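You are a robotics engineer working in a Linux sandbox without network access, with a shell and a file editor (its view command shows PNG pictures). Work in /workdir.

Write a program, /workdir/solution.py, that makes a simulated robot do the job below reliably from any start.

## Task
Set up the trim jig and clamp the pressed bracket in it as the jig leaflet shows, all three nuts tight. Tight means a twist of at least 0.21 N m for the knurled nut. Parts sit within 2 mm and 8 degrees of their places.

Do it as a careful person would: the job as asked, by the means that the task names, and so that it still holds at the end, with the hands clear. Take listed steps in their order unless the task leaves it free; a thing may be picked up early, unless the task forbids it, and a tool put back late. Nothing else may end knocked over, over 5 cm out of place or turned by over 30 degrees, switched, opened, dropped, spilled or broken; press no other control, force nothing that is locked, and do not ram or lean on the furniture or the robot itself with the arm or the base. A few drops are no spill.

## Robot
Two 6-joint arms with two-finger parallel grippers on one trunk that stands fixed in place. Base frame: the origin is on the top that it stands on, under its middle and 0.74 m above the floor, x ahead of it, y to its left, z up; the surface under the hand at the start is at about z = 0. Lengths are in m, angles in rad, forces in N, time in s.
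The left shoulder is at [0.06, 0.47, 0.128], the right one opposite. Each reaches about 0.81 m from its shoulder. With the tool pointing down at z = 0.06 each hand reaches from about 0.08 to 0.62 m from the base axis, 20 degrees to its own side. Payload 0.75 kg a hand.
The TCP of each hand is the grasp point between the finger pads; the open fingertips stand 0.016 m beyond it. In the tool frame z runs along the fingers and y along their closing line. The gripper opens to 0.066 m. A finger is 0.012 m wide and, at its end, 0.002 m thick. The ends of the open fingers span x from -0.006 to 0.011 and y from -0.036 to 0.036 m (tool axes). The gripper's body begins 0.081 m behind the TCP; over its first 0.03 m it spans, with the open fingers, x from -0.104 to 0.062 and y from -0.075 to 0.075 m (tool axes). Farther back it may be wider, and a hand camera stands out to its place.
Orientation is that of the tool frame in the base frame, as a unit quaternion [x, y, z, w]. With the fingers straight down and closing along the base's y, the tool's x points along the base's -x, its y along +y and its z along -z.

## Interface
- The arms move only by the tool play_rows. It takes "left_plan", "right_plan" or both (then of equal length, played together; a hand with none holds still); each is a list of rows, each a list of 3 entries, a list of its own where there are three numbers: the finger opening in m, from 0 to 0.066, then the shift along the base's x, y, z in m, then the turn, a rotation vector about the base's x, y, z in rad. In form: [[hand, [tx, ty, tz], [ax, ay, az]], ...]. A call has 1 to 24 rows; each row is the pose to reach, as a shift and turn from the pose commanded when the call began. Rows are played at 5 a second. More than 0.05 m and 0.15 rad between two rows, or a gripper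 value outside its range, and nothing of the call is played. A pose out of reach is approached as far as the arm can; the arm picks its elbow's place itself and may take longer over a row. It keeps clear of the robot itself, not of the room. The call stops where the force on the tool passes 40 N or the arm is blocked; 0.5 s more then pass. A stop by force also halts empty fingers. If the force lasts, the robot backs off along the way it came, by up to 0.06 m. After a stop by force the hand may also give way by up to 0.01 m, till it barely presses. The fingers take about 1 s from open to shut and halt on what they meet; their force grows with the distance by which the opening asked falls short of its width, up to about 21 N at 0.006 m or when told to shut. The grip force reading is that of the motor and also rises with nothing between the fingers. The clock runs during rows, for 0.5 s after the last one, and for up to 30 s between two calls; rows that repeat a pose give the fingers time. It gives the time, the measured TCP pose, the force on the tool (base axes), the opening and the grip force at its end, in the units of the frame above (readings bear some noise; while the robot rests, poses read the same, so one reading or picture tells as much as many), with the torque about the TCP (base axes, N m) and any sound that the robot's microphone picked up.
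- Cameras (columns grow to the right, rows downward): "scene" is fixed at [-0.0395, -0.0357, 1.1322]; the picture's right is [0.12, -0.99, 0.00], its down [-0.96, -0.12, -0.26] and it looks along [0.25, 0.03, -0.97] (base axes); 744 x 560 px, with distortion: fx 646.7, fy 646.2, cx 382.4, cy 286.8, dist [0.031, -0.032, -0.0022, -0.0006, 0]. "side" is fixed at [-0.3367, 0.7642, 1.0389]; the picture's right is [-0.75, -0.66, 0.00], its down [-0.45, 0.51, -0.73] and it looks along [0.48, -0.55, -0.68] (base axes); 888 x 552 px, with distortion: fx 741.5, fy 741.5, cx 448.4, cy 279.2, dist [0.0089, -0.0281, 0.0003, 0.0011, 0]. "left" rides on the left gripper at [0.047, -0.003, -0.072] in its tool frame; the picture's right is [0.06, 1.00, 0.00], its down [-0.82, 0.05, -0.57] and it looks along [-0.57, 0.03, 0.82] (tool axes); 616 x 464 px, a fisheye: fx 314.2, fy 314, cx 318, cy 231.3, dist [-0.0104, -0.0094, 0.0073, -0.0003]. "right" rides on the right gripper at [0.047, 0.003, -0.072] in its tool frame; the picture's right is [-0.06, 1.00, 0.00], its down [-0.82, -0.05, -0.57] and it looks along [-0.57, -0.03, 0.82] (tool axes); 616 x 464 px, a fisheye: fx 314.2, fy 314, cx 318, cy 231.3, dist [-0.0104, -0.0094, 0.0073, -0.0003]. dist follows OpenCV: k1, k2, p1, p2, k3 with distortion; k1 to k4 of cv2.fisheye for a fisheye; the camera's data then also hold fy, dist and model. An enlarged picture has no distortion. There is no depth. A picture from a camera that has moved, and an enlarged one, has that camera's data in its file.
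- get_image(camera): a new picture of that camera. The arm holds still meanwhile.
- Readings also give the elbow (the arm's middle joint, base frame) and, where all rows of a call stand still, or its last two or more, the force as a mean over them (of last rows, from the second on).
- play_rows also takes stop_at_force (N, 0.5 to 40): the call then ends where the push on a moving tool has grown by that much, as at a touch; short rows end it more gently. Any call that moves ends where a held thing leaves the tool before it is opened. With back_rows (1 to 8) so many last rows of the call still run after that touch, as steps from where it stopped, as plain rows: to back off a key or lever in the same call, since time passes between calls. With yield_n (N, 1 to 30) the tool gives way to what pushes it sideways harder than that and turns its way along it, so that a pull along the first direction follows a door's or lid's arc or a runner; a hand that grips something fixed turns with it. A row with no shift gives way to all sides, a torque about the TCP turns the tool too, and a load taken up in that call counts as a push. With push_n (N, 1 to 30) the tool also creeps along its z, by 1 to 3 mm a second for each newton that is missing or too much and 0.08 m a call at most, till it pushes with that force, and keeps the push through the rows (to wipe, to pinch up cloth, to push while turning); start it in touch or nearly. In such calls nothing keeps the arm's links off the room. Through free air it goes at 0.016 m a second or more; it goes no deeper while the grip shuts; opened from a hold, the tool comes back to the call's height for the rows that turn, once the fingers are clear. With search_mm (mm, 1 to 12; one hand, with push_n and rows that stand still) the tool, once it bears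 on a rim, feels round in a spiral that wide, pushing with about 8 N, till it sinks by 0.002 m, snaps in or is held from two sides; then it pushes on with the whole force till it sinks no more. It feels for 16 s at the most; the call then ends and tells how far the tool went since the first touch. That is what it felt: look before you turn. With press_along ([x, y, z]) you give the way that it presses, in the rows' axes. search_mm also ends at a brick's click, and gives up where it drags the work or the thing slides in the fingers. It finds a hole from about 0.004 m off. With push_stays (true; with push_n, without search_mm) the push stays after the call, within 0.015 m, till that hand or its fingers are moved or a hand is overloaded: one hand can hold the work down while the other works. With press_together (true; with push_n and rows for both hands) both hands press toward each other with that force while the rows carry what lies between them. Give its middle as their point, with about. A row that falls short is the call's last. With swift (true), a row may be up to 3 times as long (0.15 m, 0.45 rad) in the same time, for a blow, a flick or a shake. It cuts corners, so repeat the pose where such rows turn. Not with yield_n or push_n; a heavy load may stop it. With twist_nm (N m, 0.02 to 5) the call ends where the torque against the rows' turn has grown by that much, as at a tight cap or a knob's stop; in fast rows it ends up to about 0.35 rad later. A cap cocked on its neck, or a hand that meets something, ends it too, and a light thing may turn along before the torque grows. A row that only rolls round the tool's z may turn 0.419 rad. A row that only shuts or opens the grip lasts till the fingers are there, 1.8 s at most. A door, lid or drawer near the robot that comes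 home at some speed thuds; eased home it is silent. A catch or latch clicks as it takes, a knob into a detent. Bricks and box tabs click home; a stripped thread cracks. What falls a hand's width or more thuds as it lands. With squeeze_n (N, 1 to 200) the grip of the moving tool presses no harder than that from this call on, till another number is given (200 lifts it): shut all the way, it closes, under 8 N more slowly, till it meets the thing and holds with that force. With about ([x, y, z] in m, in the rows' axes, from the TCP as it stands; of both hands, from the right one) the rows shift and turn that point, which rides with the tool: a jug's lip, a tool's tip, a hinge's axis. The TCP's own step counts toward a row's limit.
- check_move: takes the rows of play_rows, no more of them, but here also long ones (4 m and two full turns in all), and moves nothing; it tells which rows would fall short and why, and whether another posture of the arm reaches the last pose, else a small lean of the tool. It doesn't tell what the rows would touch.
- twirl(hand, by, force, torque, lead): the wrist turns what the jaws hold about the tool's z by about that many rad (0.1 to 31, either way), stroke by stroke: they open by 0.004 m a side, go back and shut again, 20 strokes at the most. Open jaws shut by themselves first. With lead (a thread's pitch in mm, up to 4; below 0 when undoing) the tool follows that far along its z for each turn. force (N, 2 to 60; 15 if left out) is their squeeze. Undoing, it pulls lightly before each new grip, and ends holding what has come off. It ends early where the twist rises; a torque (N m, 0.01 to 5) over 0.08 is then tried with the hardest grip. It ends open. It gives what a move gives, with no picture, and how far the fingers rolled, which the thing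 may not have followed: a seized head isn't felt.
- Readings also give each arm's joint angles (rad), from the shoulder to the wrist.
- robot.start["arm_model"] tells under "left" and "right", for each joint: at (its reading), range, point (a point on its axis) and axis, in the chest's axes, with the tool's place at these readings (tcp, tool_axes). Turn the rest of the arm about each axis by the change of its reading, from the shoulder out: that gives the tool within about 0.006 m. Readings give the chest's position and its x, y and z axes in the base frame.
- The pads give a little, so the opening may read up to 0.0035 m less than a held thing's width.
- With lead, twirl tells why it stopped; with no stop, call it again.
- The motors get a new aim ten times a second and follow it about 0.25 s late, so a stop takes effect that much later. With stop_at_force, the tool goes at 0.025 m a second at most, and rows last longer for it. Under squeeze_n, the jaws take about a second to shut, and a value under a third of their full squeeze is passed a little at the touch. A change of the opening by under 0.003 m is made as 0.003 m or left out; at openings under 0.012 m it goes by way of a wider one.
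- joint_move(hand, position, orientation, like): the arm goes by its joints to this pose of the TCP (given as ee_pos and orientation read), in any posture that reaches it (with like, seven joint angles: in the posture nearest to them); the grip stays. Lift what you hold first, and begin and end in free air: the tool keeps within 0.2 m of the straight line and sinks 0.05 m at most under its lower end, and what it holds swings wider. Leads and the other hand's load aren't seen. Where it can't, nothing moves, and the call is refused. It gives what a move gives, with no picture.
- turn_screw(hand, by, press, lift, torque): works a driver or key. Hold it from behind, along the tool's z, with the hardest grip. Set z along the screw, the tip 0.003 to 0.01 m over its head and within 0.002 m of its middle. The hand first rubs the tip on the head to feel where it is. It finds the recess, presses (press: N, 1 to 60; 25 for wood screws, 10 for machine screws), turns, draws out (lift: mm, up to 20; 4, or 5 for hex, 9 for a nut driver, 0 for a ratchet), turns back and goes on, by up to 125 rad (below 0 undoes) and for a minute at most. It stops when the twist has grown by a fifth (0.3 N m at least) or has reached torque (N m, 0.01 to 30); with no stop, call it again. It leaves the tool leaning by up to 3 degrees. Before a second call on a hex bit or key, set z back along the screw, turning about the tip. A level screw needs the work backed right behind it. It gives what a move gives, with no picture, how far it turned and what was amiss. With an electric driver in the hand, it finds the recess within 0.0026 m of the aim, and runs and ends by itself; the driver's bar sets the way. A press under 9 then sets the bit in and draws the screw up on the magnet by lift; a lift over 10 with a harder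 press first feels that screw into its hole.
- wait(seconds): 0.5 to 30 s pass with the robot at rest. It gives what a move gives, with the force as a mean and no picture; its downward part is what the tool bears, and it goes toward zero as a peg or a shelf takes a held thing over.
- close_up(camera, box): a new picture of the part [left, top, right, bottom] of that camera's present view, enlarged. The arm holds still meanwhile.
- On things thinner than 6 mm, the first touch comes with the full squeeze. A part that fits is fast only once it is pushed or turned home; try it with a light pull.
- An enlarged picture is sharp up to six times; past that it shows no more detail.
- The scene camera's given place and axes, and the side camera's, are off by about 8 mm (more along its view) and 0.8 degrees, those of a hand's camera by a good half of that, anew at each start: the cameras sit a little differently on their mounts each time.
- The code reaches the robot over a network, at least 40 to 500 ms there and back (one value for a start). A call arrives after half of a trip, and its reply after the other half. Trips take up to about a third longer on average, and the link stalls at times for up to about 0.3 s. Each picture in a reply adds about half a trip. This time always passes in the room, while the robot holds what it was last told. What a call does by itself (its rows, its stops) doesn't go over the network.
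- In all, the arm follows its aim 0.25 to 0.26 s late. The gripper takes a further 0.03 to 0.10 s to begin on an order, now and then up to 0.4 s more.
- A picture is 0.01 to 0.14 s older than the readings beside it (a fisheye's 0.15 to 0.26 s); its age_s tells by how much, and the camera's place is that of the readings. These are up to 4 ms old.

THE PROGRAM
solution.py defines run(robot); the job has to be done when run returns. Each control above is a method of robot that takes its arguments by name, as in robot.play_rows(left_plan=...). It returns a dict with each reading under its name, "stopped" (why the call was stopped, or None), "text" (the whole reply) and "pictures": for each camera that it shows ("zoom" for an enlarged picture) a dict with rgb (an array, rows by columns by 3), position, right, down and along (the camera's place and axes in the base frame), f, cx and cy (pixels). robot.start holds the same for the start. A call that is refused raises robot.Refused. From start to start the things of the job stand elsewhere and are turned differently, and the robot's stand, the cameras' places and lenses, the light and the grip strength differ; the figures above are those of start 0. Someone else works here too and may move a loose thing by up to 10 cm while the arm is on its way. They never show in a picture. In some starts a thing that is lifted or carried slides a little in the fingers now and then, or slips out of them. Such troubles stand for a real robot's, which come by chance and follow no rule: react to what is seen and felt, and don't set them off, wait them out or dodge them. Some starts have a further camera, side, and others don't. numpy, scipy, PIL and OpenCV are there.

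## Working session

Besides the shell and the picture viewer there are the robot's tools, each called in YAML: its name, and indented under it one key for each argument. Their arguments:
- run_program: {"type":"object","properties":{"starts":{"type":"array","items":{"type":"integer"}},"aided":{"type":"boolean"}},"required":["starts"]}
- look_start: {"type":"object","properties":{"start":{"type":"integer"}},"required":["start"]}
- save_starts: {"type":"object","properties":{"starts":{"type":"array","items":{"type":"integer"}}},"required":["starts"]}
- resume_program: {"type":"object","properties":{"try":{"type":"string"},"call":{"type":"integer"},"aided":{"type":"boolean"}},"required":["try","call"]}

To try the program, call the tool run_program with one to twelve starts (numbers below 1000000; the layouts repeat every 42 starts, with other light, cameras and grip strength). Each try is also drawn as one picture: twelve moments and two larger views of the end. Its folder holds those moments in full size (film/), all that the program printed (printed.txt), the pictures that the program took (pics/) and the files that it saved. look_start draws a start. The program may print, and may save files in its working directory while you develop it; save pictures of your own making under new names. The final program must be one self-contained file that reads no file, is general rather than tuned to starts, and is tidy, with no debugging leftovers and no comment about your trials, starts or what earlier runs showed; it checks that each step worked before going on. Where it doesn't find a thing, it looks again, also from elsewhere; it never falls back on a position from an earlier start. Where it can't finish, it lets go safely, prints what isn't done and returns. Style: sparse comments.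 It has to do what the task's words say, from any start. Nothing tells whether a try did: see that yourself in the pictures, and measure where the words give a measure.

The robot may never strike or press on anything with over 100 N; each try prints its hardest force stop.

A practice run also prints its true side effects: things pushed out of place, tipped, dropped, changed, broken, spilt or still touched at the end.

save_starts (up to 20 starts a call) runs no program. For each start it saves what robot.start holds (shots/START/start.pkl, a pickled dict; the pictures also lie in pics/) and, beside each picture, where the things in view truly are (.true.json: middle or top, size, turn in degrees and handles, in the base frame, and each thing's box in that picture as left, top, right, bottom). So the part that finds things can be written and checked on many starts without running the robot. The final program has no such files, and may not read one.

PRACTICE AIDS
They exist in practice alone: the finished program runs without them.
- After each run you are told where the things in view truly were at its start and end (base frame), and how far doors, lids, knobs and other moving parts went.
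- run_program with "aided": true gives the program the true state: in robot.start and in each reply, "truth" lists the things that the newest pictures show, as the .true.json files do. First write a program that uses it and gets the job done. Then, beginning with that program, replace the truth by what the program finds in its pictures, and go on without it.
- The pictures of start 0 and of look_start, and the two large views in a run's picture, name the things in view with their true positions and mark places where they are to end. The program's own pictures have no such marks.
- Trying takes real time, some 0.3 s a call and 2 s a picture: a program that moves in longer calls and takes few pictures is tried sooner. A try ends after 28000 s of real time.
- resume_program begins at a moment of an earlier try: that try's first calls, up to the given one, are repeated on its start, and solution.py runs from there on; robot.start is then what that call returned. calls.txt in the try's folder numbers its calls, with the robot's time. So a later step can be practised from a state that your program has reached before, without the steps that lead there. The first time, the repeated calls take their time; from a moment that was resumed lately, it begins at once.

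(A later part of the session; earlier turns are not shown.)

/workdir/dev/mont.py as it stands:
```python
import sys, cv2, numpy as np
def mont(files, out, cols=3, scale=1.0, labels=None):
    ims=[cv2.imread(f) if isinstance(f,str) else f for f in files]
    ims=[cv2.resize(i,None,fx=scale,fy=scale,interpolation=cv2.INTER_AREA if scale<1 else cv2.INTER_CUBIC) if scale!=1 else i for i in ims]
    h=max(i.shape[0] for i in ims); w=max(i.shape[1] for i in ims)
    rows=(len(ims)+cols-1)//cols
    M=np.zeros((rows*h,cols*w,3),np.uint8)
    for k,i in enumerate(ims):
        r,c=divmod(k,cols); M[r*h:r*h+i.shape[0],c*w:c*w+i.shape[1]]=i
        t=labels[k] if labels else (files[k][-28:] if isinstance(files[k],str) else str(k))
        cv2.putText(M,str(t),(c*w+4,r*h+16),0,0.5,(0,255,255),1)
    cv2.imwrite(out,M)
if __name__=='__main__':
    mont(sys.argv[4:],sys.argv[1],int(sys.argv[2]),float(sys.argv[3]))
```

View /workdir/v/m1.png

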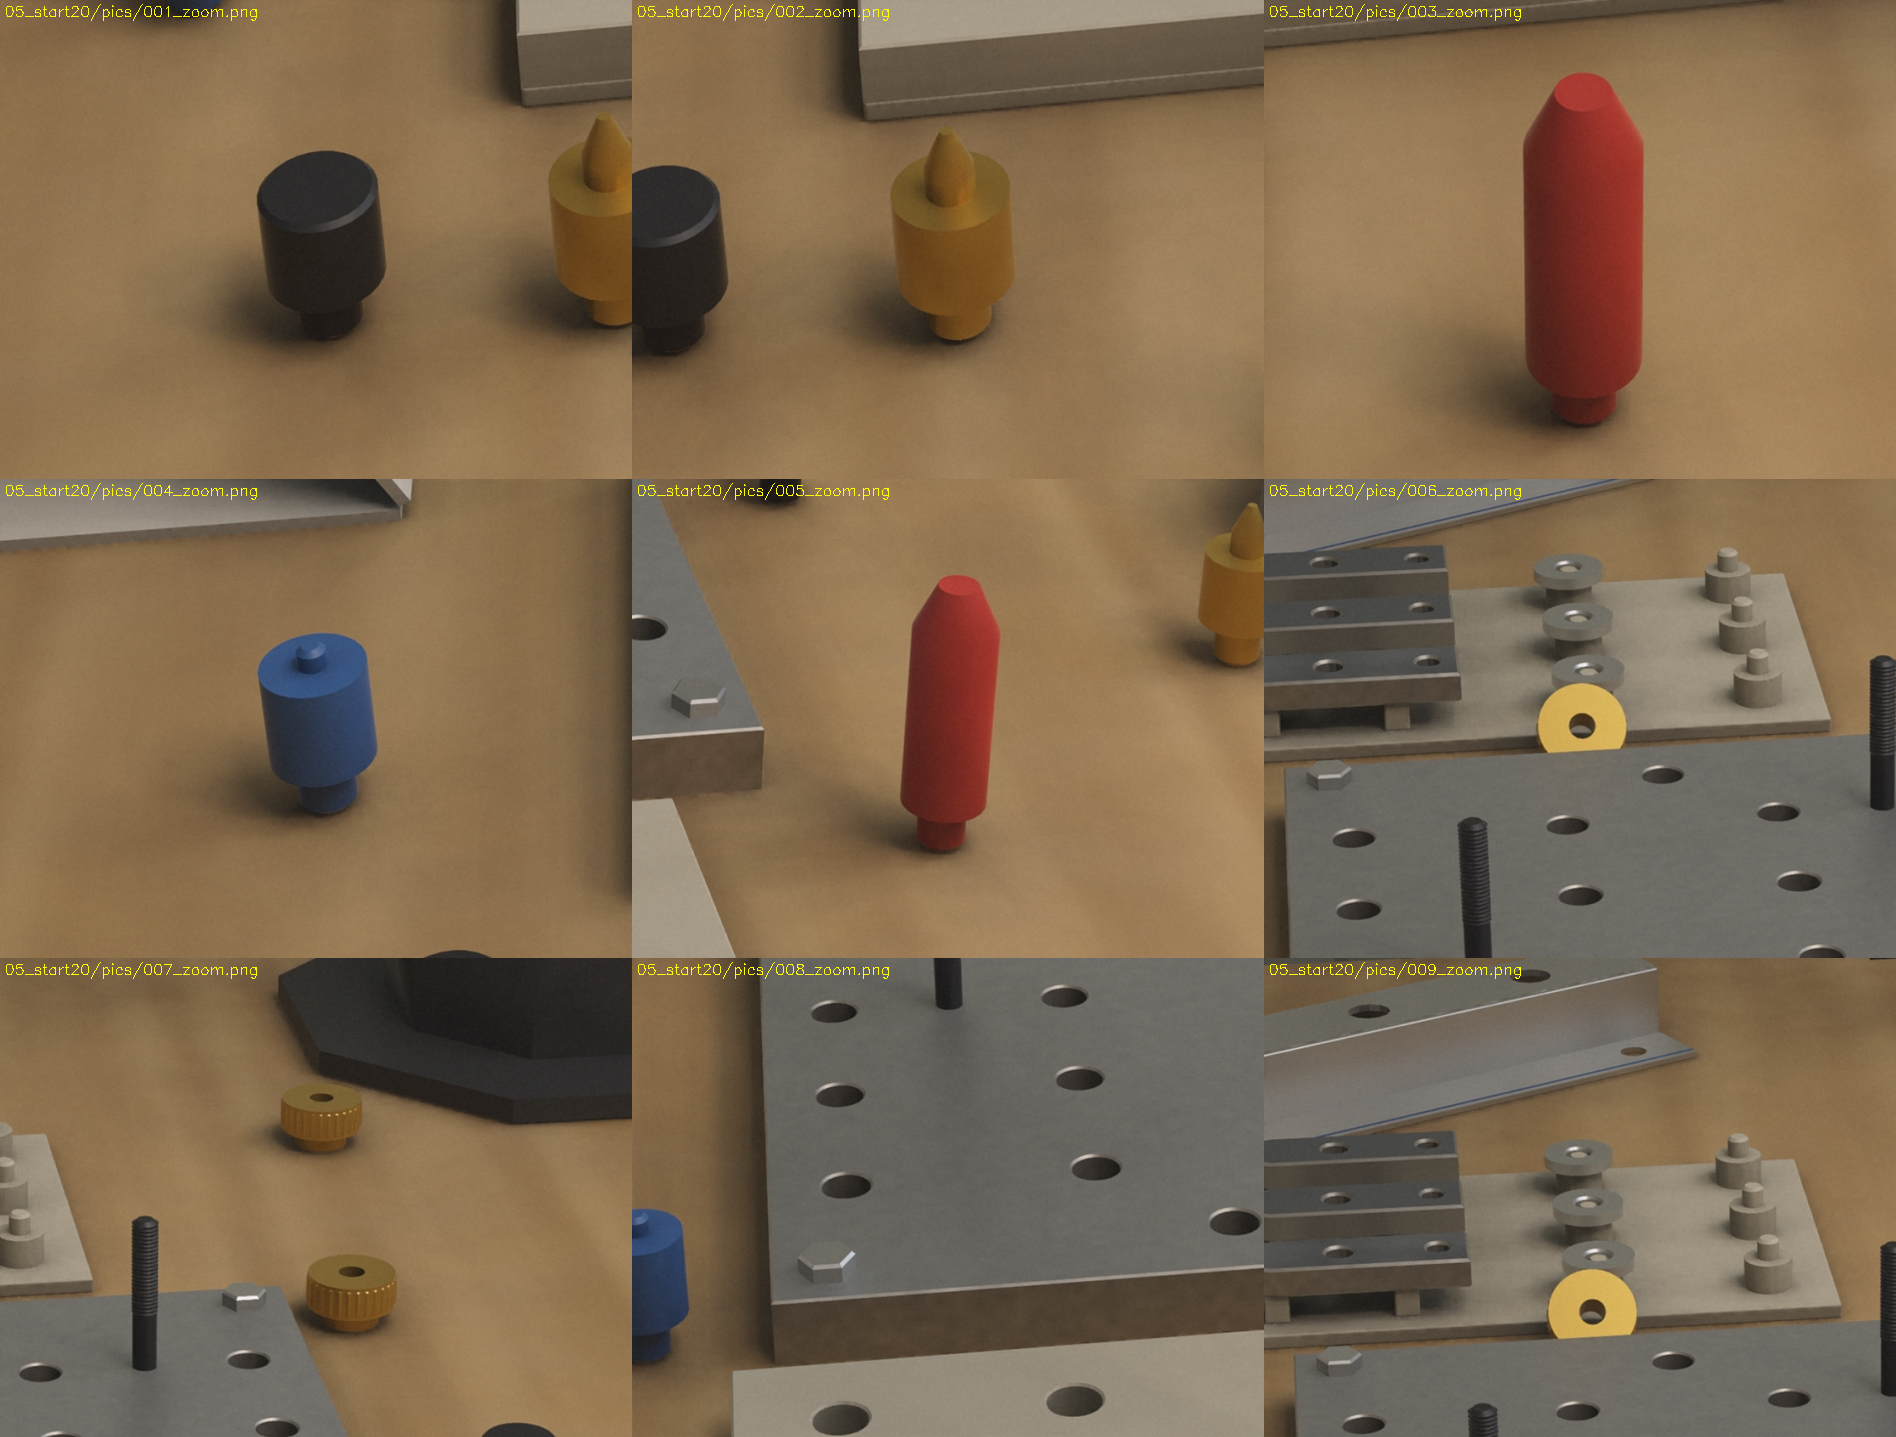

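```bash
cd /workdir; cat > dev/camlib.py <<'E'
import json, numpy as np, cv2
def load(path):
    d=json.load(open(path.replace('.png','.json')))
    p={k:(np.array(v) if isinstance(v,list) else v) for k,v in d.items()}
    p['rgb']=cv2.imread(path)[:,:,::-1].copy()
    return p
def Rof(p): return np.array([p['right'],p['down'],p['along']]).T
def rays(p,uv):
    uv=np.asarray(uv,float).reshape(-1,1,2)
    K=np.array([[p['f'],0,p['cx']],[0,p.get('fy',p['f']),p['cy']],[0,0,1]])
    if p.get('model')=='fisheye': xy=cv2.fisheye.undistortPoints(uv,K,np.array(p['dist']))
    elif 'dist' in p: xy=cv2.undistortPoints(uv,K,np.array(p['dist']))
    else: xy=cv2.undistortPoints(uv,K,None)
    xy=xy.reshape(-1,2)
    return np.c_[xy,np.ones(len(xy))]@Rof(p).T
def onz(p,uv,z):
    r=rays(p,uv); return p['position']+r*((z-p['position'][2])/r[:,2])[:,None]
E
cd dev; python3 -c "
from camlib import *
np.set_printoptions(precision=1,suppress=True,linewidth=150)
p=load('../runs/004_start0/pics/009_zoom.png')
H=[(187.5,90.5),(275,100.5),(363,111),(450.5,121),(538.5,131),(172.5,200.5),(261.5,211),(350.5,221),(439.5,231),(528.5,241.5),(157,313.5),(247,324),(337.5,334.5),(428,345),(518.5,355),(141,429.5),(232.5,440),(324.5,451),(416,461.5),(508,472),(105.5,250),(583,305)]
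P=onz(p,H,0.018); c=P.mean(0); u=(P[0]-P[4]+P[15]-P[19]); u/=np.linalg.norm(u); v=np.cross(u,[0,0,1])
f=lambda Q:np.c_[(Q-c)@v,(Q-c)@u]*1000
print(c,u); print(f(P).T)
print('corners',f(onz(p,[(96,48),(639,109),(608,521),(35,455)],0.018)))
print('stud',f(onz(p,[(356.5,165),(150,370),(514,413)],0.018)))
print('bolt',f(onz(p,[(114,70),(616,128),(586,491),(61,430)],0.022)))
p=load('../runs/004_start0/pics/010_zoom.png')
print('tray',f(onz(p,[(201,57),(386,83),(365,372),(173,347)],0.004)))
print('wash',f(onz(p,[(215,235),(283,244),(351,254)],0.019)))
print('ped',f(onz(p,[(207,314),(276,324),(345,335)],0.021)))
print('strap',f(onz(p,[(228,115),(223,159),(225,64),(240,66),(214,83),(247,86),(206,170),(240,174),(295,125),(363,134)],0.025)))
B=onz(p,[(504,104),(512,202),(521,302),(472,42),(526,43),(556,371),(498,370)],0.029); B2=onz(p,[(419,56),(548,59),(581,381),(442,378),(533,86),(558,352)],0.002)
c=B[1];u=B[0]-B[2];u/=np.linalg.norm(u); v=np.cross(u,[0,0,1]); print(f(B),f(B2))
"
cat > /workdir/solution.py <<'E'
import numpy as np, time, pickle
from scipy.spatial.transform import Rotation as Rot
LOG=[]
def run(robot):
    cmd={}
    def log(name,r,**k):
        LOG.append(dict(name=name,t=time.time(),cmd={h:(p.copy(),R.copy()) for h,(p,R) in cmd.items()},r={a:b for a,b in r.items() if a!='pictures'},**k))
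    D=np.diag([-1.,1,-1])
    def jm(h,p,R):
        r=robot.joint_move(hand=h,position=list(p),orientation=list(Rot.from_matrix(R).as_quat()))
        cmd[h]=(np.array(p,float),R); log('jm',r); return r
    def go(h,p,R=None,step=0.03,hold=0,op=0.066):
        p0,R0=cmd[h]; R=R0 if R is None else R
        d=np.array(p)-p0; w=Rot.from_matrix(R@R0.T).as_rotvec()
        n=int(max(1,np.ceil(np.linalg.norm(d)/step),np.ceil(np.linalg.norm(w)/0.13)))
        rows=[[op,list(d*i/n),list(w*i/n)] for i in range(1,n+1)]; rows+=[rows[-1]]*hold
        r=robot.play_rows(**{h+'_plan':rows}); cmd[h]=(np.array(p,float),R); log('go',r,hand=h); return r
    log('start',robot.start)
    print(jm('right',[0.25,-0.55,0.25],D)['text'])
    print(jm('left',[0.28,0.1,0.2],D)['text'])
    rng=np.random.default_rng(0)
    for h,c in (('left',np.array([0.29,0.03,0.15])),('right',np.array([0.3,-0.1,0.15]))):
        if h=='right':
            go('left',[0.25,0.4,0.25],D); go('right',[0.3,-0.2,0.22],D)
        go(h,c,D)
        for k in range(3): log('wait',robot.wait(seconds=0.5),hand=h)
        for ax in range(3):
            for s in [1,2,3,4,6,8,10,9,8,7,6,4,2,0,-2,-4,-6,0]:
                go(h,c+np.eye(3)[ax]*s*0.001)
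        for k in range(16):
            R=Rot.from_rotvec(rng.uniform(-1,1,3)*[0.3,0.3,0]).as_matrix()@Rot.from_rotvec([0,0,rng.uniform(-1.2,1.2)]).as_matrix()@D
            go(h,c+rng.uniform(-1,1,3)*[0.05,0.05,0.02]+[0,0,0.02],R)
            log('wait',robot.wait(seconds=0.5),hand=h)
            log('img',robot.get_image(camera=h),hand=h)
    pickle.dump(LOG,open('log.pkl','wb'))
E
```

```text
[ 0.3 -0.   0. ] [0. 1. 0.]
[[  96.5   96.4   96.1   96.1   96.    32.1   32.    32.1   32.2   32.1  -32.2  -32.2  -32.2  -32.2  -31.9  -96.4  -96.2  -96.3  -96.1  -95.9   -0.2
    -0.1]
 [  97.2   48.9    0.4  -47.7  -95.8   96.8   48.3    0.   -48.2  -96.3   96.5   48.2   -0.3  -48.6  -96.8   96.2   47.8   -0.8  -49.   -97.3  128.8
  -128.4]]
corners [[ 115.4  150.5]
 [ 115.5 -149.2]
 [-115.7 -151.3]
 [-116.7  149.5]]
stud [[ 64.5   0.4]
 [-63.6  96. ]
 [-63.8 -97.4]]
bolt [[ 101.9  138.3]
 [ 101.2 -137.2]
 [-102.1 -138.1]
 [-102.7  137.4]]
tray [[ 142.7 -199.8]
 [ 138.8 -328.9]
 [ -69.5 -323.5]
 [ -67.8 -195.5]]
wash [[   8.7 -215.4]
 [   7.9 -261. ]
 [   6.4 -306.5]]
ped [[ -47.2 -213.4]
 [ -48.6 -259. ]
 [ -50.6 -304.6]]
strap [[  93.  -217.4]
 [  61.  -216.1]
 [ 130.  -212.9]
 [ 129.8 -223.2]
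 [ 115.2 -206.4]
 [ 115.7 -228.9]
 [  51.8 -205.2]
 [  51.7 -228.1]
 [  91.3 -262.9]
 [  90.4 -309. ]]
[[   0.3   69.9]
 [   0.     0. ]
 [   0.3  -69.2]
 [ -18.   115. ]
 [  18.9  114.9]
 [  19.2 -115.4]
 [ -18.5 -115.4]] [[ -45.5  115.8]
 [  44.5  115.1]
 [  46.5 -115.5]
 [ -45.9 -115.1]
 [  32.3   94.7]
 [  32.9  -95.9]]
```

run_program:
  starts: [1]

```text
start 1: the program ran to its end; ended at 211 s after 216 calls; force stops 0; side effects: none; picture: runs/006_start1/film.png
truly, at the start (base frame, m): black rest button middle [0.079, 0.245, 0.016], turned 57.0 degrees; black rest button middle [0.351, 0.403, 0.016], turned -81.0 degrees; black rest button middle [0.489, 0.317, 0.016], turned 169.0 degrees; brass locating pin middle [0.091, 0.024, 0.023], turned -134.0 degrees; brass locating pin middle [0.179, 0.368, 0.023], turned -147.0 degrees; red guide post middle [0.421, 0.34, 0.036], turned 57.0 degrees; red guide post middle [0.475, 0.085, 0.036], turned 115.0 degrees; blue heel post middle [0.172, 0.197, 0.02], turned 61.0 degrees; blue heel post middle [0.225, 0.398, 0.02], turned -175.0 degrees; blue heel post middle [0.222, 0.302, 0.02], turned 36.0 degrees; pressed seat bracket middle [0.414, -0.508, 0.015], turned 22.0 degrees; clamp strap middle [0.431, -0.277, 0.02], turned -99.0 degrees; thick washer middle [0.35, -0.264, 0.017], turned -99.0 degrees; clamp strap middle [0.424, -0.322, 0.02], turned -99.0 degrees; thick washer middle [0.343, -0.309, 0.017], turned -99.0 degrees; clamp strap middle [0.416, -0.368, 0.02], turned -99.0 degrees
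truly, at the end (base frame, m): black rest button middle [0.079, 0.245, 0.016], turned 57.0 degrees; black rest button middle [0.351, 0.403, 0.016], turned -81.0 degrees; black rest button middle [0.489, 0.317, 0.016], turned 169.0 degrees; brass locating pin middle [0.091, 0.024, 0.023], turned -134.0 degrees; brass locating pin middle [0.179, 0.368, 0.023], turned -147.0 degrees; red guide post middle [0.421, 0.34, 0.036], turned 57.0 degrees; red guide post middle [0.475, 0.085, 0.036], turned 115.0 degrees; blue heel post middle [0.172, 0.197, 0.02], turned 61.0 degrees; blue heel post middle [0.225, 0.398, 0.02], turned -175.0 degrees; blue heel post middle [0.222, 0.302, 0.02], turned 36.0 degrees; pressed seat bracket middle [0.414, -0.508, 0.015], turned 22.0 degrees; clamp strap middle [0.431, -0.277, 0.02], turned -99.0 degrees; thick washer middle [0.35, -0.264, 0.017], turned -99.0 degrees; clamp strap middle [0.424, -0.322, 0.02], turned -99.0 degrees; thick washer middle [0.343, -0.309, 0.017], turned -99.0 degrees; clamp strap middle [0.416, -0.368, 0.02], turned -99.0 degrees
clock: 2.3
left_ee_pos: [0.3667, 0.2657, 0.2387]
left_orientation: [0.001, 1.0, 0.003, -0.004]
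left_ft_force: [1.3, -1.3, 1.4]
left_wrist_torque: [0.05, 0.12, -0.04]
left_grip_width: 0.0659
left_finger_force: 0.1
left_joint angles: [0.586, 0.038, 0.0, 1.491, 0.0, 1.625, 0.585]
left_elbow: [0.119, 0.4311, 0.426]
right_ee_pos: [0.2522, -0.5499, 0.246]
right_orientation: [0.0, 1.0, 0.005, -0.009]
right_ft_force: [2.9, -0.3, 2.7]
right_wrist_torque: [0.06, 0.06, -0.01]
right_grip_width: 0.0659
right_finger_force: 0.1
right_joint angles: [-0.396, -0.483, 0.0, 1.972, 0.002, 1.674, -0.396]
right_elbow: [-0.0199, -0.437, 0.4208]
chest position: [-0.0001, -0.0, 0.128]
chest axes: [[1.0, -0.0001, 0.0], [0.0001, 1.0, 0.0], [0.0, 0.0, 1.0]]
clock: 3.6
left_ee_pos: [0.2799, 0.1045, 0.1945]
left_orientation: [0.0, 1.0, 0.01, -0.006]
left_ft_force: [-2.8, 3.1, -1.5]
left_wrist_torque: [0.13, 0.01, -0.03]
left_grip_width: 0.0659
left_finger_force: 0.1
left_joint angles: [1.03, 0.248, 0.0, 1.358, 0.0, 1.56, 1.028]
left_elbow: [0.1282, 0.358, 0.4041]
right_ee_pos: [0.2518, -0.55, 0.2457]
right_orientation: [0.0, 1.0, 0.005, -0.01]
right_ft_force: [3.1, -1.2, 2.7]
right_wrist_torque: [0.06, 0.07, 0.0]
right_grip_width: 0.0659
right_finger_force: 0.0
right_joint angles: [-0.398, -0.483, 0.0, 1.974, 0.002, 1.674, -0.396]
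right_elbow: [-0.0201, -0.436, 0.4211]
chest position: [-0.0001, -0.0, 0.128]
chest axes: [[1.0, 0.0, 0.0], [0.0, 1.0, 0.0], [0.0, 0.0, 1.0]]
```

```bash
cd /workdir; d=$(ls -d runs/* | tail -1); ls $d; ls $d/pics | tr '\n' ' '
```

```text
calls.txt
film
film.png
log.pkl
pics
printed.txt
solution.py
000_left.json 000_left.png 000_right.json 000_right.png 000_scene.json 000_scene.png 000_side.json 000_side.png 072_left.json 072_left.png 076_left.json 076_left.png 079_left.json 079_left.png 083_left.json 083_left.png 086_left.json 086_left.png 090_left.json 090_left.png 093_left.json 093_left.png 097_left.json 097_left.png 100_left.json 100_left.png 104_left.json 104_left.png 108_left.json 108_left.png 111_left.json 111_left.png 115_left.json 115_left.png 118_left.json 118_left.png 122_left.json 122_left.png 125_left.json 125_left.png 196_right.json 196_right.png 199_right.json 199_right.png 203_right.json 203_right.png 206_right.json 206_right.png 210_right.json 210_right.png 213_right.json 213_right.png 216_right.json 216_right.png 220_right.json 220_right.png 223_right.json 223_right.png 226_right.json 226_right.png 230_right.json 230_right.png 233_right.json 233_right.png 236_right.json 236_right.png 239_right.json 239_right.png 243_right.json 243_right.png 246_right.json 246_right.png 
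```

```bash
cd /workdir/dev; cat > kin.py <<'E'
import numpy as np
from scipy.spatial.transform import Rotation as Rot
def rv(w): return Rot.from_rotvec(w).as_matrix()
def logR(R): return Rot.from_matrix(R).as_rotvec()
IDX=[0,1,3,4,5,6]
class Model:
    def __init__(s,m,chest=(0,0,0.128)):
        s.at=np.array(m['at'])[IDX]; s.pt=np.array(m['point'])[IDX]+chest; s.ax=np.array(m['axis'])[IDX]
        s.ax/=np.linalg.norm(s.ax,axis=1)[:,None]
        s.tcp=np.array(m['tcp'])+chest; s.R=Rot.from_matrix(np.array(m['tool_axes']).T).as_matrix()
    def fk(s,q,full=False):
        R=np.eye(3); t=np.zeros(3); A=[];P=[]
        for i in range(6):
            a=R@s.ax[i]; p=R@s.pt[i]+t; A.append(a);P.append(p)
            Q=rv(a*(q[i]-s.at[i])); R=Q@R; t=Q@(t-p)+p
        if full: return R@s.tcp+t,R@s.R,np.array(A),np.array(P)
        return R@s.tcp+t,R@s.R
    def jac(s,q):
        p,R,A,P=s.fk(q,True); return np.vstack([np.cross(A,p-P).T,A.T])
    def ik(s,p,R,q):
        q=np.array(q,float)
        for _ in range(20):
            p1,R1=s.fk(q); e=np.r_[p-p1,logR(R@R1.T)]
            if np.abs(e).max()<1e-7: break
            q+=np.linalg.lstsq(s.jac(q),e,rcond=None)[0]
        return q
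E
python3 -c "
from kin import *
import pickle
np.set_printoptions(precision=1,suppress=True,linewidth=170)
L=pickle.load(open('../runs/006_start1/log.pkl','rb'))
M={h:Model(L[0]['r']['arm_model'][h]) for h in ('left','right')}
for h in M:
    p,R,A,P=M[h].fk(np.zeros(6),True); print(h,p*1000,'\n',R.ravel(),'\n',A.ravel(),'\n',(P*1000).ravel())
print(open('../runs/006_start1/calls.txt').read()[:300])
print([k for k in L[5]['r']])
pr=None
for i,e in enumerate(L[:100]):
    h='left'
    if h not in e['cmd'] or h+'_ee_pos' not in e['r']: continue
    r=e['r']; q=np.array(r[h+'_joint angles'])[IDX]; qc=M[h].ik(*e['cmd'][h],q)
    if i<62 or i%3==0: print(i,e['name'],r['clock'],e['cmd'][h][0]*1000,'err',(r[h+'_ee_pos']-e['cmd'][h][0])*1000,'dq',(q-qc)*1000,'fk',(M[h].fk(q)[0]-r[h+'_ee_pos'])*1000,np.array(r[h+'_ft_force']))
print(L[-1]['t']-L[0]['t'], L[60]['t']-L[10]['t'])
"
```

```text
left [119.4 470.1 927.9] 
 [ 1.  0. -0. -0.  1.  0.  0. -0.  1.] 
 [ 0.  0. -1.  0.  1.  0.  0.  1. -0.  0. -0. -1.  0.  1. -0.  0. -0. -1.] 
 [ 60.  470.   80.   60.  470.  128.  119.5 470.  428.  119.5 470.  628.  119.4 470.  728.1 119.5 470.  832.9]
right [ 119.5 -470.   927.7] 
 [ 1. -0. -0.  0.  1. -0.  0.  0.  1.] 
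 [ 0.  0.  1. -0.  1.  0. -0.  1. -0.  0. -0.  1.  0.  1.  0.  0. -0.  1.] 
 [  60.  -470.    80.    60.  -470.   128.   119.5 -470.1  428.   119.6 -470.   628.1  119.6 -470.   728.   119.5 -470.   832.7]
1 2.3 s joint_move
2 3.6 s joint_move
3 4.8 s play_rows
4 5.8 s wait
5 6.9 s wait
6 8.0 s wait
7 8.8 s play_rows
8 9.6 s play_rows
9 10.4 s play_rows
10 11.2 s play_rows
11 12.0 s play_rows
12 12.8 s play_rows
13 13.6 s play_rows
14 14.4 s play_rows
15 15.2 s play_rows
16 16.0 s play_rows
17 16.8 s 
['stopped', 'text', 'clock', 'left_ee_pos', 'left_orientation', 'left_ft_force', 'left_mean force', 'left_wrist_torque', 'left_grip_width', 'left_finger_force', 'left_joint angles', 'left_elbow', 'right_ee_pos', 'right_orientation', 'right_ft_force', 'right_mean force', 'right_wrist_torque', 'right_grip_width', 'right_finger_force', 'right_joint angles', 'right_elbow', 'chest position', 'chest axes']
2 jm 3.6 [280. 100. 200.] err [-0.1  4.5 -5.5] dq [-4.2  2.7 16.4 -0.7  4.8 -5.3] fk [-0.4  0.1 -0.5] [-2.8  3.1 -1.5]
3 go 4.8 [290.  30. 150.] err [-0.6  5.3 -7.2] dq [-3.   0.8 22.2  1.3  2.  -4.1] fk [-0.7 -0.2  0.2] [-2.8  6.2 -1.9]
4 wait 5.8 [290.  30. 150.] err [-0.6  4.1 -7.6] dq [-3.   4.8 17.2  1.3  1.  -2.1] fk [-0.1 -0.2  0.1] [-3.   5.9 -1.4]
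5 wait 6.9 [290.  30. 150.] err [-0.5  3.8 -7.4] dq [-3.   6.8 15.2  1.3  1.  -2.1] fk [ 0.  -0.3 -0.5] [-2.1  6.7 -1. ]
6 wait 8.0 [290.  30. 150.] err [-0.6  3.3 -7.4] dq [-3.   6.8 15.2  1.3  1.  -2.1] fk [ 0.1  0.2 -0.5] [-2.7  5.2 -1.4]
7 go 8.8 [291.  30. 150.] err [-1.1  2.8 -7.6] dq [-1.2  5.9 15.4  1.3 -0.3 -0.3] fk [-0.1  0.1  0.1] [-4.3  6.7 -2.5]
8 go 9.6 [292.  30. 150.] err [-2.   2.7 -7.5] dq [ 1.6  3.9 16.6  1.3 -1.6  1.5] fk [-0.4 -0.4  0.6] [-2.3  5.8 -0.7]
9 go 10.4 [293.  30. 150.] err [-2.5  1.7 -7.5] dq [ 2.4  6.  15.8  1.3 -2.8  3.3] fk [-0.   0.  -0.2] [-3.5  7.  -3. ]
10 go 11.2 [294.  30. 150.] err [-2.5  1.9 -7.2] dq [ 2.1  4.  18.   1.3 -4.1  3. ] fk [-0.1  0.1 -0.2] [-3.6  6.3 -2.6]
11 go 12.0 [296.  30. 150.] err [-3.1  1.5 -7. ] dq [ 3.7  3.1 17.6  1.3 -3.7  4.6] fk [-0.1  0.1  0.2] [-3.7  7.5 -2.5]
12 go 12.8 [298.  30. 150.] err [-2.4  1.5 -6.8] dq [ 2.2  5.1 15.2  1.3 -2.4  5.1] fk [-0.1  0.2 -0.3] [-4.2  7.  -2.4]
13 go 13.6 [300.  30. 150.] err [-1.9  1.9 -6.7] dq [ 1.7  6.1 13.   1.3 -2.1  2.6] fk [-0.1 -0.5 -0.2] [-3.6  7.3 -3.1]
14 go 14.4 [299.  30. 150.] err [-0.8  1.8 -6.7] dq [-0.   8.1  9.6  1.3  1.2  0.8] fk [-0.4 -0.  -0.2] [-1.9  4.2 -1.1]
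15 go 15.2 [298.  30. 150.] err [ 0.2  1.7 -6.6] dq [-1.8 10.1  6.2  1.3  2.6 -0.9] fk [-0.4  0.1 -0.3] [-2.1  4.3 -1.5]
16 go 16.0 [297.  30. 150.] err [ 1.1  1.6 -6.7] dq [-3.6 12.1  0.9  1.3  3.9 -2.7] fk [-0.1 -0.2  0.4] [0.  0.5 0.2]
17 go 16.8 [296.  30. 150.] err [ 2.   1.6 -6.7] dq [-5.3 14.1 -2.4  1.3  5.3 -4.4] fk [-0.  -0.2  0.4] [-0.4  1.4  0.2]
18 go 17.5 [294.  30. 150.] err [ 1.3  0.8 -8.2] dq [-2.9 18.  -3.   1.3  3.9 -2. ] fk [-0.2 -0.4  0.1] [ 1.4 -3.8  2. ]
19 go 18.3 [292.  30. 150.] err [ 1.6  0.5 -9.4] dq [-3.4 21.9 -4.4  1.3  6.4 -2.5] fk [-0.3  0.1 -0.2] [ 2.6 -4.   1.7]
20 go 19.1 [290.  30. 150.] err [  1.4   0.4 -11.3] dq [-3.  25.8 -5.8  1.3  6.  -2.1] fk [-0.1 -0.3  0.2] [ 2.2 -4.6  1.9]
21 go 20.0 [288.  30. 150.] err [  2.4   1.  -13. ] dq [-5.5 29.6 -5.1  1.3  6.5 -5.6] fk [-0.1 -0.1 -0.1] [ 3.9 -5.2  1.9]
22 go 21.0 [286.  30. 150.] err [  2.1   0.7 -14.9] dq [-5.1 33.3 -4.3  1.3  5.9 -4.2] fk [ 0.   0.1 -0.3] [ 2.4 -4.7  1. ]
23 go 21.8 [284.  30. 150.] err [  2.2   0.8 -17.1] dq [-5.7 37.1 -3.4  1.3  4.3 -4.8] fk [ 0.3  0.  -0.2] [ 3.8 -5.9  0.9]
24 go 22.5 [290.  30. 150.] err [ -1.9   1.9 -17.1] dq [ 2.  25.8 17.2  1.3 -3.   2.9] fk [-0.5  0.  -0.7] [-1.2  3.1 -2.6]
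25 go 23.3 [290.  31. 150.] err [ -1.6   0.9 -16.8] dq [ 3.  29.4  9.1  1.3 -0.6  1.9] fk [-0.6 -0.4 -0.5] [-2.1  3.1 -2.7]
26 go 24.1 [290.  32. 150.] err [ -0.9   0.1 -16.6] dq [ 1.9 31.1  3.1  1.3  1.7  0.8] fk [-0.4 -0.1  0.3] [ 0.9 -3.1 -0.1]
27 go 24.9 [290.  33. 150.] err [ -0.9  -0.8 -16.5] dq [ 2.8 34.7 -2.8  1.3  4.1  1.7] fk [-0.4 -0.2  0.2] [ 0.6 -3.9  0. ]
28 go 25.7 [290.  34. 150.] err [ -0.5  -1.2 -17.4] dq [ 1.8 38.3 -5.7  1.3  4.4  1.7] fk [-0.1 -0.1  0.2] [ 3.2 -6.2  1.4]
29 go 26.5 [290.  36. 150.] err [ -0.8  -1.6 -20.4] dq [ 2.7 45.4 -6.4  1.3  4.   3.6] fk [-0.1 -0.2 -0. ] [ 3.4 -7.5  0.9]
30 go 27.2 [290.  38. 150.] err [ -1.5  -1.3 -22.1] dq [ 2.6 47.5 -2.   1.3  3.5  3.5] fk [ 0.3  0.4 -0.5] [ 3.5 -7.5  1. ]
31 go 28.0 [290.  40. 150.] err [ -1.6  -1.5 -22.1] dq [ 4.5 47.5 -3.4  1.3  3.9  3.4] fk [-0.3 -0.1 -0. ] [ 3.8 -6.9  1.2]
32 go 28.8 [290.  39. 150.] err [ -1.    0.  -21.7] dq [ 1.6 44.   2.3  1.3  1.7  2.5] fk [-0.1 -0.2 -0.4] [ 2.7 -4.3  0. ]
33 go 29.6 [290.  38. 150.] err [ -1.    1.  -21.5] dq [ 0.6 40.5  8.   1.3 -0.5  1.5] fk [-0.1 -0.2 -0.6] [ 0.4 -0.6 -2.2]
34 go 30.4 [290.  37. 150.] err [ -0.6   1.9 -21.3] dq [-0.4 34.9 13.8  1.3 -2.7  0.6] fk [-0.5 -0.1  0.1] [-1.9  2.3 -3. ]
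35 go 31.1 [290.  36. 150.] err [ -0.6   2.6 -20.7] dq [-1.3 31.4 17.6  1.3 -5.  -0.4] fk [-0.3 -0.2  0.1] [-1.   2.8 -2.8]
36 go 31.9 [290.  34. 150.] err [  0.1   3.  -16.2] dq [-3.2 24.3 14.3  1.3 -0.6 -2.3] fk [-0.2 -0.   0.1] [-2.7  3.6 -2.1]
37 go 32.7 [290.  32. 150.] err [  0.4   3.5 -13.5] dq [-5.1 17.1 17.1  1.3 -1.3 -4.2] fk [0.1 0.4 0. ] [-1.2  4.9 -2.1]
38 go 33.5 [290.  30. 150.] err [ 0.2  2.9 -9.4] dq [-3.   9.8 15.2  1.3 -3.  -4.1] fk [-0.3 -0.1  0. ] [-2.8  5.9 -1.6]
39 go 34.3 [290.  28. 150.] err [-0.1  3.1 -7. ] dq [-3.8  4.4 15.4  1.3 -2.9 -2.9] fk [ 0.3 -0.   0.2] [-4.1  6.5 -2. ]
40 go 35.0 [290.  26. 150.] err [ 1.   2.7 -6.5] dq [-3.7  7.   9.8  1.3 -0.8 -4.8] fk [-0.4 -0.4  0.1] [-3.5  6.3 -1.7]
41 go 35.8 [290.  24. 150.] err [ 0.8  2.6 -6.6] dq [-3.5  8.5  8.3  1.3  1.2 -2.6] fk [-0.3 -0.3 -0.1] [-3.7  7.7 -2.3]
42 go 36.6 [290.  30. 150.] err [ -0.6  -0.9 -14.3] dq [ 2.  30.8 -3.8  1.3  2.   2.9] fk [-0.1 -0.5  0.1] [ 1.5 -5.2  2.6]
43 go 37.4 [290.  30. 151.] err [ -0.7  -0.7 -15.8] dq [ 2.  30.9  1.3  1.3 -1.2  2.9] fk [-0.2 -0.3  0.1] [ 1.9 -4.9  0.2]
44 go 38.2 [290.  30. 152.] err [ -0.7  -0.6 -16.8] dq [ 2.  29.1  5.3  1.3 -4.5  2.9] fk [-0.3 -0.2  0.8] [ 0.5 -2.3  0.4]
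45 go 39.0 [290.  30. 153.] err [ -0.9  -0.2 -17.5] dq [ 2.  29.2  8.4  1.3 -5.7  2.9] fk [-0.3 -0.2  0.5] [ 0.7 -1.7 -0.1]
46 go 39.8 [290.  30. 154.] err [ -1.4   0.7 -18.3] dq [ 2.  29.3 10.6  1.3 -4.   2.9] fk [-0.2 -0.4  0.6] [-1.1  1.  -2.5]
47 go 40.5 [290.  30. 156.] err [ -1.4   1.4 -19.8] dq [ 2.  29.6 16.9  1.3 -4.5  0.9] fk [-0.7 -0.1  0.1] [-0.9  2.4 -2.6]
48 go 41.3 [290.  30. 158.] err [ -1.8   2.  -20.6] dq [ 2.  29.7 19.3  1.3 -4.1  0.9] fk [-0.6 -0.2  0.2] [-2.3  2.6 -2.5]
49 go 42.1 [290.  30. 160.] err [ -1.7   1.6 -20.2] dq [ 2.  29.8 16.8  1.3 -3.7  0.9] fk [-0.4 -0.3  0.4] [-1.7  2.8 -3.2]
50 go 42.9 [290.  30. 159.] err [ -1.6   1.5 -18.9] dq [ 0.  29.8 13.5  1.3 -0.4  0.9] fk [0.4 0.3 0.1] [-0.5  0.1 -1.3]
51 go 43.7 [290.  30. 158.] err [ -1.6   1.5 -17.7] dq [ 0.  29.7 10.3  1.3  2.9  0.9] fk [ 0.4  0.3 -0.1] [ 0.  -1.6 -0.8]
52 go 44.5 [290.  30. 157.] err [ -1.2   1.3 -16.6] dq [ 0.  28.6  7.1  1.3  4.2  0.9] fk [0.2 0.1 0.3] [ 0.2 -2.6  0.4]
53 go 45.2 [290.  30. 156.] err [ -0.8   0.8 -15.4] dq [ 0.  28.6  3.9  1.3  3.5  0.9] fk [ 0.1 -0.1  0.1] [ 1.1 -3.3  0.2]
54 go 46.0 [290.  30. 154.] err [ -0.5  -0.3 -13.8] dq [ 0.  28.3 -2.4  1.3  5.   0.9] fk [0.3 0.1 0.5] [ 3.2 -3.5  1.9]
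55 go 46.8 [290.  30. 152.] err [ -0.2  -0.6 -12.1] dq [ 0.  28.1 -6.7  1.3  6.5  0.9] fk [ 0.2 -0.1  0.1] [ 2.8 -4.5  0.9]
56 go 47.6 [290.  30. 150.] err [ -0.2  -0.7 -12.3] dq [ 0.  27.8 -3.8  1.3  6.   0.9] fk [-0.   0.5 -0.3] [ 3.3 -5.   2.1]
57 go 48.4 [290.  30. 148.] err [ -0.3  -0.1 -12.2] dq [ 0.  27.4 -4.9  1.3  7.4  0.9] fk [0.  0.  0.1] [ 1.5 -4.7  1.4]
58 go 49.2 [290.  30. 146.] err [ -0.5   0.2 -13.2] dq [ 0.  27.   0.1  1.3  2.8  0.9] fk [ 0.1 -0.1 -0.2] [ 2.1 -4.6  1.2]
59 go 49.9 [290.  30. 144.] err [ -0.7   0.4 -13.6] dq [ 0.  26.5  2.2  1.3  2.2  0.9] fk [ 0.1  0.1 -0.2] [ 2.3 -5.6  1.6]
60 go 50.7 [290.  30. 150.] err [ -1.4   2.2 -18.6] dq [ 0.  27.8 17.2  1.3 -5.   0.9] fk [ 0.  -0.2 -0.3] [-2.   3.3 -2.1]
61 go 53.3 [321.3  71.3 174.3] err [ -1.2  -2.6 -20.9] dq [ 3.2 46.5 -4.4  3.8  5.3  6.3] fk [ 0.1  0.1 -0.1] [ 4.1 -7.1  0.8]
127.59703779220581 19.758749961853027
```

```bash
cd /workdir; d=runs/006_start1/pics; python3 dev/mont.py v/m1.png 3 1 $d/{072_left,079_left,090_left,196_right,203_right,213_right}.png
```

```text
(no output)
```

View /workdir/v/m1.png

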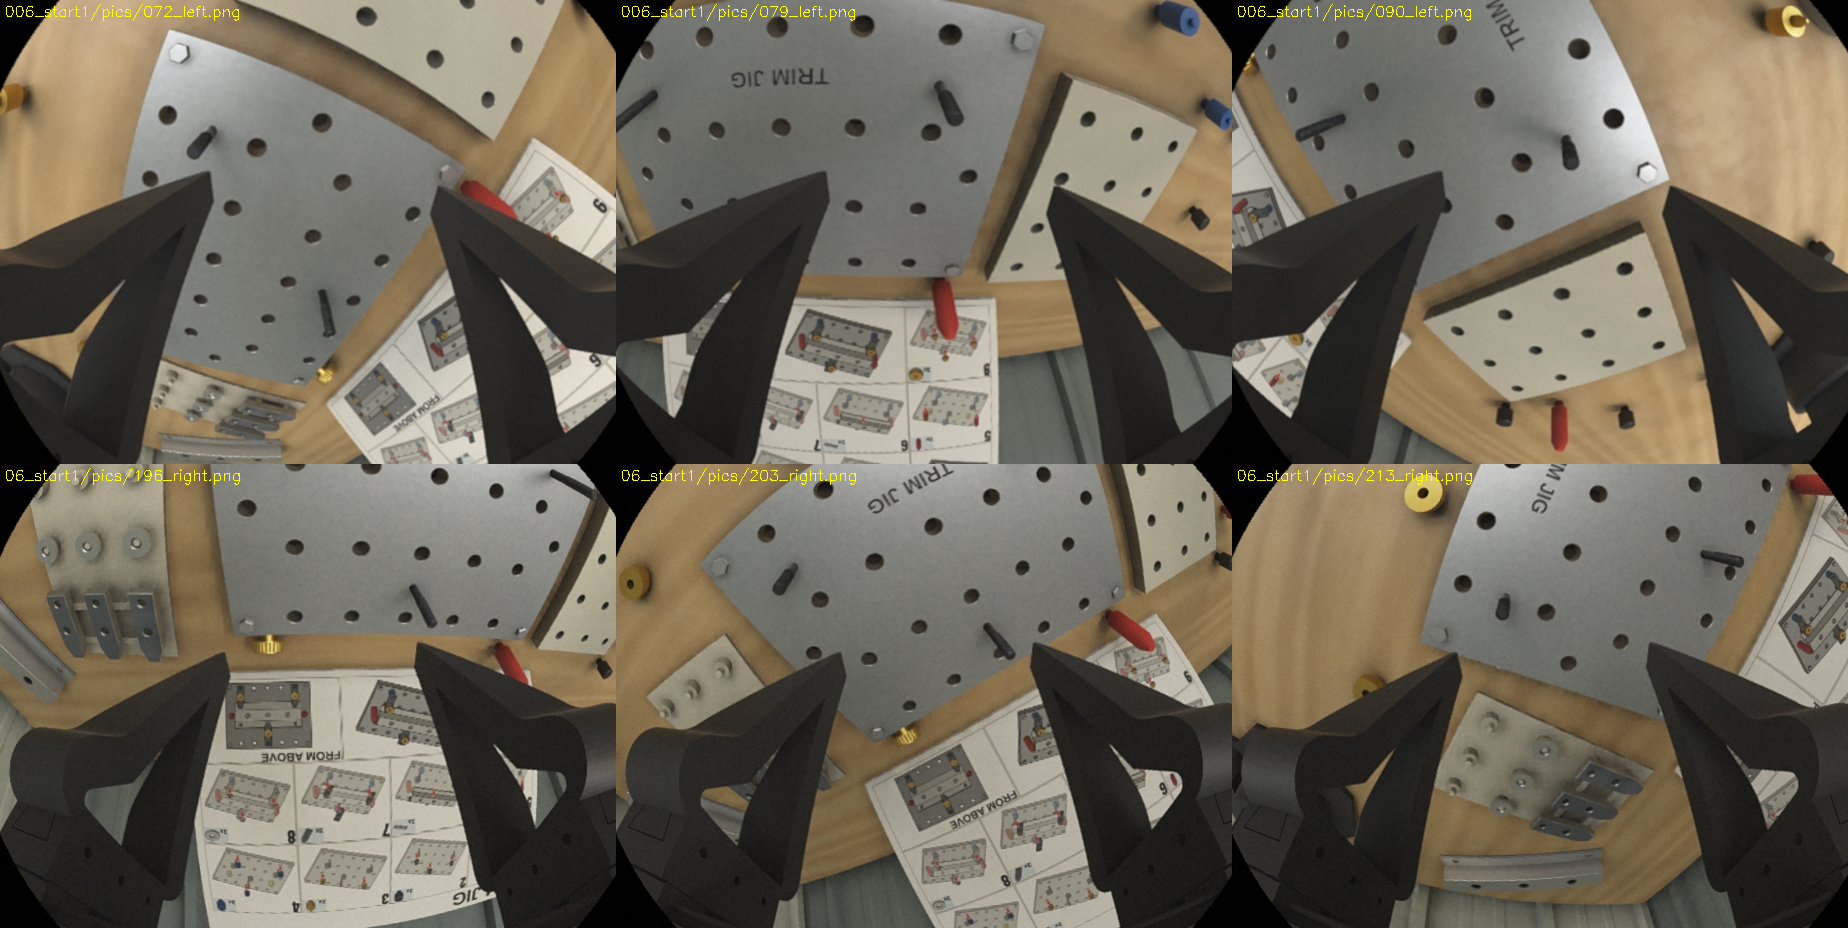

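```bash
cd /workdir/dev; cat > pnp0.py <<'E'
from camlib import *
from kin import *
from scipy.optimize import least_squares
import pickle,glob
HOLES=np.array([(x,y,18) for x in(-96,-32,32,96) for y in(-96,-48,0,48,96)]+[(0,128,18),(0,-128,18)])*1e-3
def proj(p,Pc):
    if p.get('model')=='fisheye':
        r=np.hypot(Pc[:,0],Pc[:,1]); th=np.arctan2(r,Pc[:,2]); k=p['dist']; t2=th*th
        s=th*(1+t2*(k[0]+t2*(k[1]+t2*(k[2]+t2*k[3]))))/np.maximum(r,1e-9); x,y=Pc[:,0]*s,Pc[:,1]*s
    else: x,y=Pc[:,0]/Pc[:,2],Pc[:,1]/Pc[:,2]
    return np.c_[p['cx']+p['f']*x,p['cy']+p.get('fy',p['f'])*y]
def blobs(p):
    g=cv2.GaussianBlur(p['rgb'].astype(np.float32).mean(2),(0,0),0.6)
    bg=cv2.morphologyEx(g,cv2.MORPH_CLOSE,cv2.getStructuringElement(cv2.MORPH_ELLIPSE,(35,35)))
    m=(g<0.68*bg).astype(np.uint8)
    n,l,st,c=cv2.connectedComponentsWithStats(m)
    out=[]
    for i in range(1,n):
        if 15<st[i,4]<700:
            yy,xx=np.nonzero(l==i); C=np.cov(xx,yy); a=4*np.pi*np.sqrt(max(np.linalg.det(C),1e-9)); ev=np.linalg.eigvalsh(C)
            if st[i,4]/a>0.93 and ev[1]<5*ev[0]: out.append(c[i])
    return np.array(out)
def fit(p,pl):
    B=blobs(p); Rp=rv([0,0,pl[2]]); W=HOLES@Rp.T+[pl[0],pl[1],0]
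    R0,c0=Rof(p),p['position']; best=None
    Pc=(W-c0)@R0; U=Pc/np.linalg.norm(Pc,axis=1)[:,None]
    D=rays(p,B)@R0; D/=np.linalg.norm(D,axis=1)[:,None]
    def res(x,i,j): return (proj(p,(W[i]-c0-x[:3])@(rv(x[3:])@R0))-B[j]).ravel()
    for a in range(len(W)):
        for b in range(len(B)):
            w=np.cross(D[b],U[a])
            if np.linalg.norm(w)>0.15 or D[b]@U[a]<0: continue
            x=np.r_[0,0,0,R0@w]
            for th in(18,10,5,3):
                uv=proj(p,(W-c0-x[:3])@(rv(x[3:])@R0)); d=np.linalg.norm(uv[:,None]-B,axis=2); i=np.nonzero(d.min(1)<th)[0]; j=d.argmin(1)[i]
                if len(i)<4: break
                x=least_squares(lambda x:np.r_[res(x,i,j),x[:3]*10],x,max_nfev=8,loss='soft_l1').x
            else:
                sc=len(i)-np.linalg.norm(x[:3])*100
                if best is None or sc>best[0]: best=(sc,x,i,j)
    sc,x,i,j=best
    return c0+x[:3],rv(x[3:])@R0,np.sqrt(np.mean(res(x,i,j)**2)),i,B[j]
if __name__=='__main__':
    np.set_printoptions(precision=1,suppress=True,linewidth=170)
    run='../runs/006_start1/'
    s=load(run+'pics/000_scene.png')
    P=onz(s,[(375,203),(487,272),(437,360),(317,285)],0.018); print(P*1000)
    c=P.mean(0); u=P[0]-P[1]+P[3]-P[2]; pl=(c[0],c[1],np.arctan2(-u[0],u[1])); print(pl)
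    L=pickle.load(open(run+'log.pkl','rb')); F=sorted(glob.glob(run+'pics/*.png'))[4:]
    I=[k for k,e in enumerate(L) if e['name']=='img']; out=[]
    for f,k in zip(F,I):
        p=load(f); c,R,e,i,uv=fit(p,pl); h=L[k]['hand']; r=L[k-1]['r']
        print(h,len(i),round(e,2),(c-p['position'])*1000,np.degrees(logR(R@Rof(p).T)))
        del p['rgb']
        out.append(dict(h=h,c=c,R=R,p=p,i=i,uv=uv,r=r,cmd=L[k]['cmd'][h]))
    pickle.dump((out,pl,L[0]['r']['arm_model']),open('cal6.pkl','wb'))
E
time python3 pnp0.py
```

```text
[[ 444.9  110.5   18. ]
 [ 446.4 -180.5   18. ]
 [ 225.  -190.7   18. ]
 [ 220.1  114.2   18. ]]
(np.float64(0.334107337002259), np.float64(-0.036626795802240146), np.float64(0.010695611702553183))
left 18 0.16 [-0.6 12.8 -8.7] [-0.4  1.7  0.3]
left 7 0.06 [ 1.6 16.1 -6.4] [-0.5  1.9  0.3]
left 16 0.1 [ 3.8 14.8 -7.2] [-0.1  1.9  0.2]
left 18 0.09 [ 1.1 12.2 -6.3] [-0.9  1.4  0.3]
left 16 0.21 [ 0.8 13.7 -7.1] [-0.6  1.8  0.1]
left 12 0.1 [ 2.2 15.7 -6.7] [-0.7  1.6  0.3]
left 11 0.09 [ 2.7 16.5 -7.2] [-0.4  1.8  0.3]
left 10 0.1 [ 1.3 17.4 -6.4] [-0.6  1.9 -0.1]
left 19 0.15 [-1.3 11.7 -7.5] [-0.7  1.7  0. ]
left 17 0.12 [ 1.5 13.1 -7.9] [-0.4  1.7  0.1]
left 10 0.16 [-0.3 18.2 -6.2] [-1.1  1.5 -0.1]
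left 11 0.29 [-0.5 18.9 -6.1] [-1.1  1.4 -0.5]
left 13 0.69 [ 2.1 15.6 -5.4] [-0.8  1.9  0.3]
left 9 0.09 [ 4.2 18.6 -8.1] [-0.   1.5 -0.5]
left 13 0.11 [-0.5 15.3 -6.8] [-1.   1.9 -0. ]
left 16 0.15 [-0.4 12.6 -7.6] [-0.7  1.8  0.2]
right 16 0.5 [-9.1 11.   3.6] [-2.2 -2.5  3.6]
right 18 0.08 [-1.1  9.9  9.9] [-1.4 -1.6  3.7]
right 18 0.1 [-9.7 14.1  3.7] [-2.  -2.4  3.7]
right 17 0.07 [-4.7  7.5  6.2] [-1.5 -2.3  3.6]
right 19 0.19 [-8.5 17.7  4.6] [-1.5 -1.9  3.7]
right 13 0.08 [-6.4 19.   5.5] [-1.9 -2.   3.8]
right 11 0.31 [-7.8 21.6  4.4] [-2.2 -1.8  3.5]
right 18 0.16 [-3.3  7.8  6.7] [-1.3 -2.   3.6]
right 21 0.11 [1.2 4.5 5.6] [-1.3 -2.4  3.8]
right 18 0.29 [-1.3  6.4  5.3] [-1.2 -2.4  3.6]
right 18 0.11 [-8.4 19.   4.1] [-1.4 -1.6  3.2]
right 18 0.1 [-8.7 10.1  4.6] [-1.4 -2.3  3.6]
right 13 0.33 [-5.7 14.   7.5] [-1.5 -1.4  3.6]
right 19 0.11 [-0.7  8.5  8.8] [-1.  -1.8  3.6]
right 18 0.38 [-4.8  9.5  7. ] [-1.2 -1.8  3.5]
right 19 0.08 [0.8 6.8 7.4] [-1.  -1.9  3.9]
real	0m13.928s
user	0m13.802s
sys	0m0.165s
```

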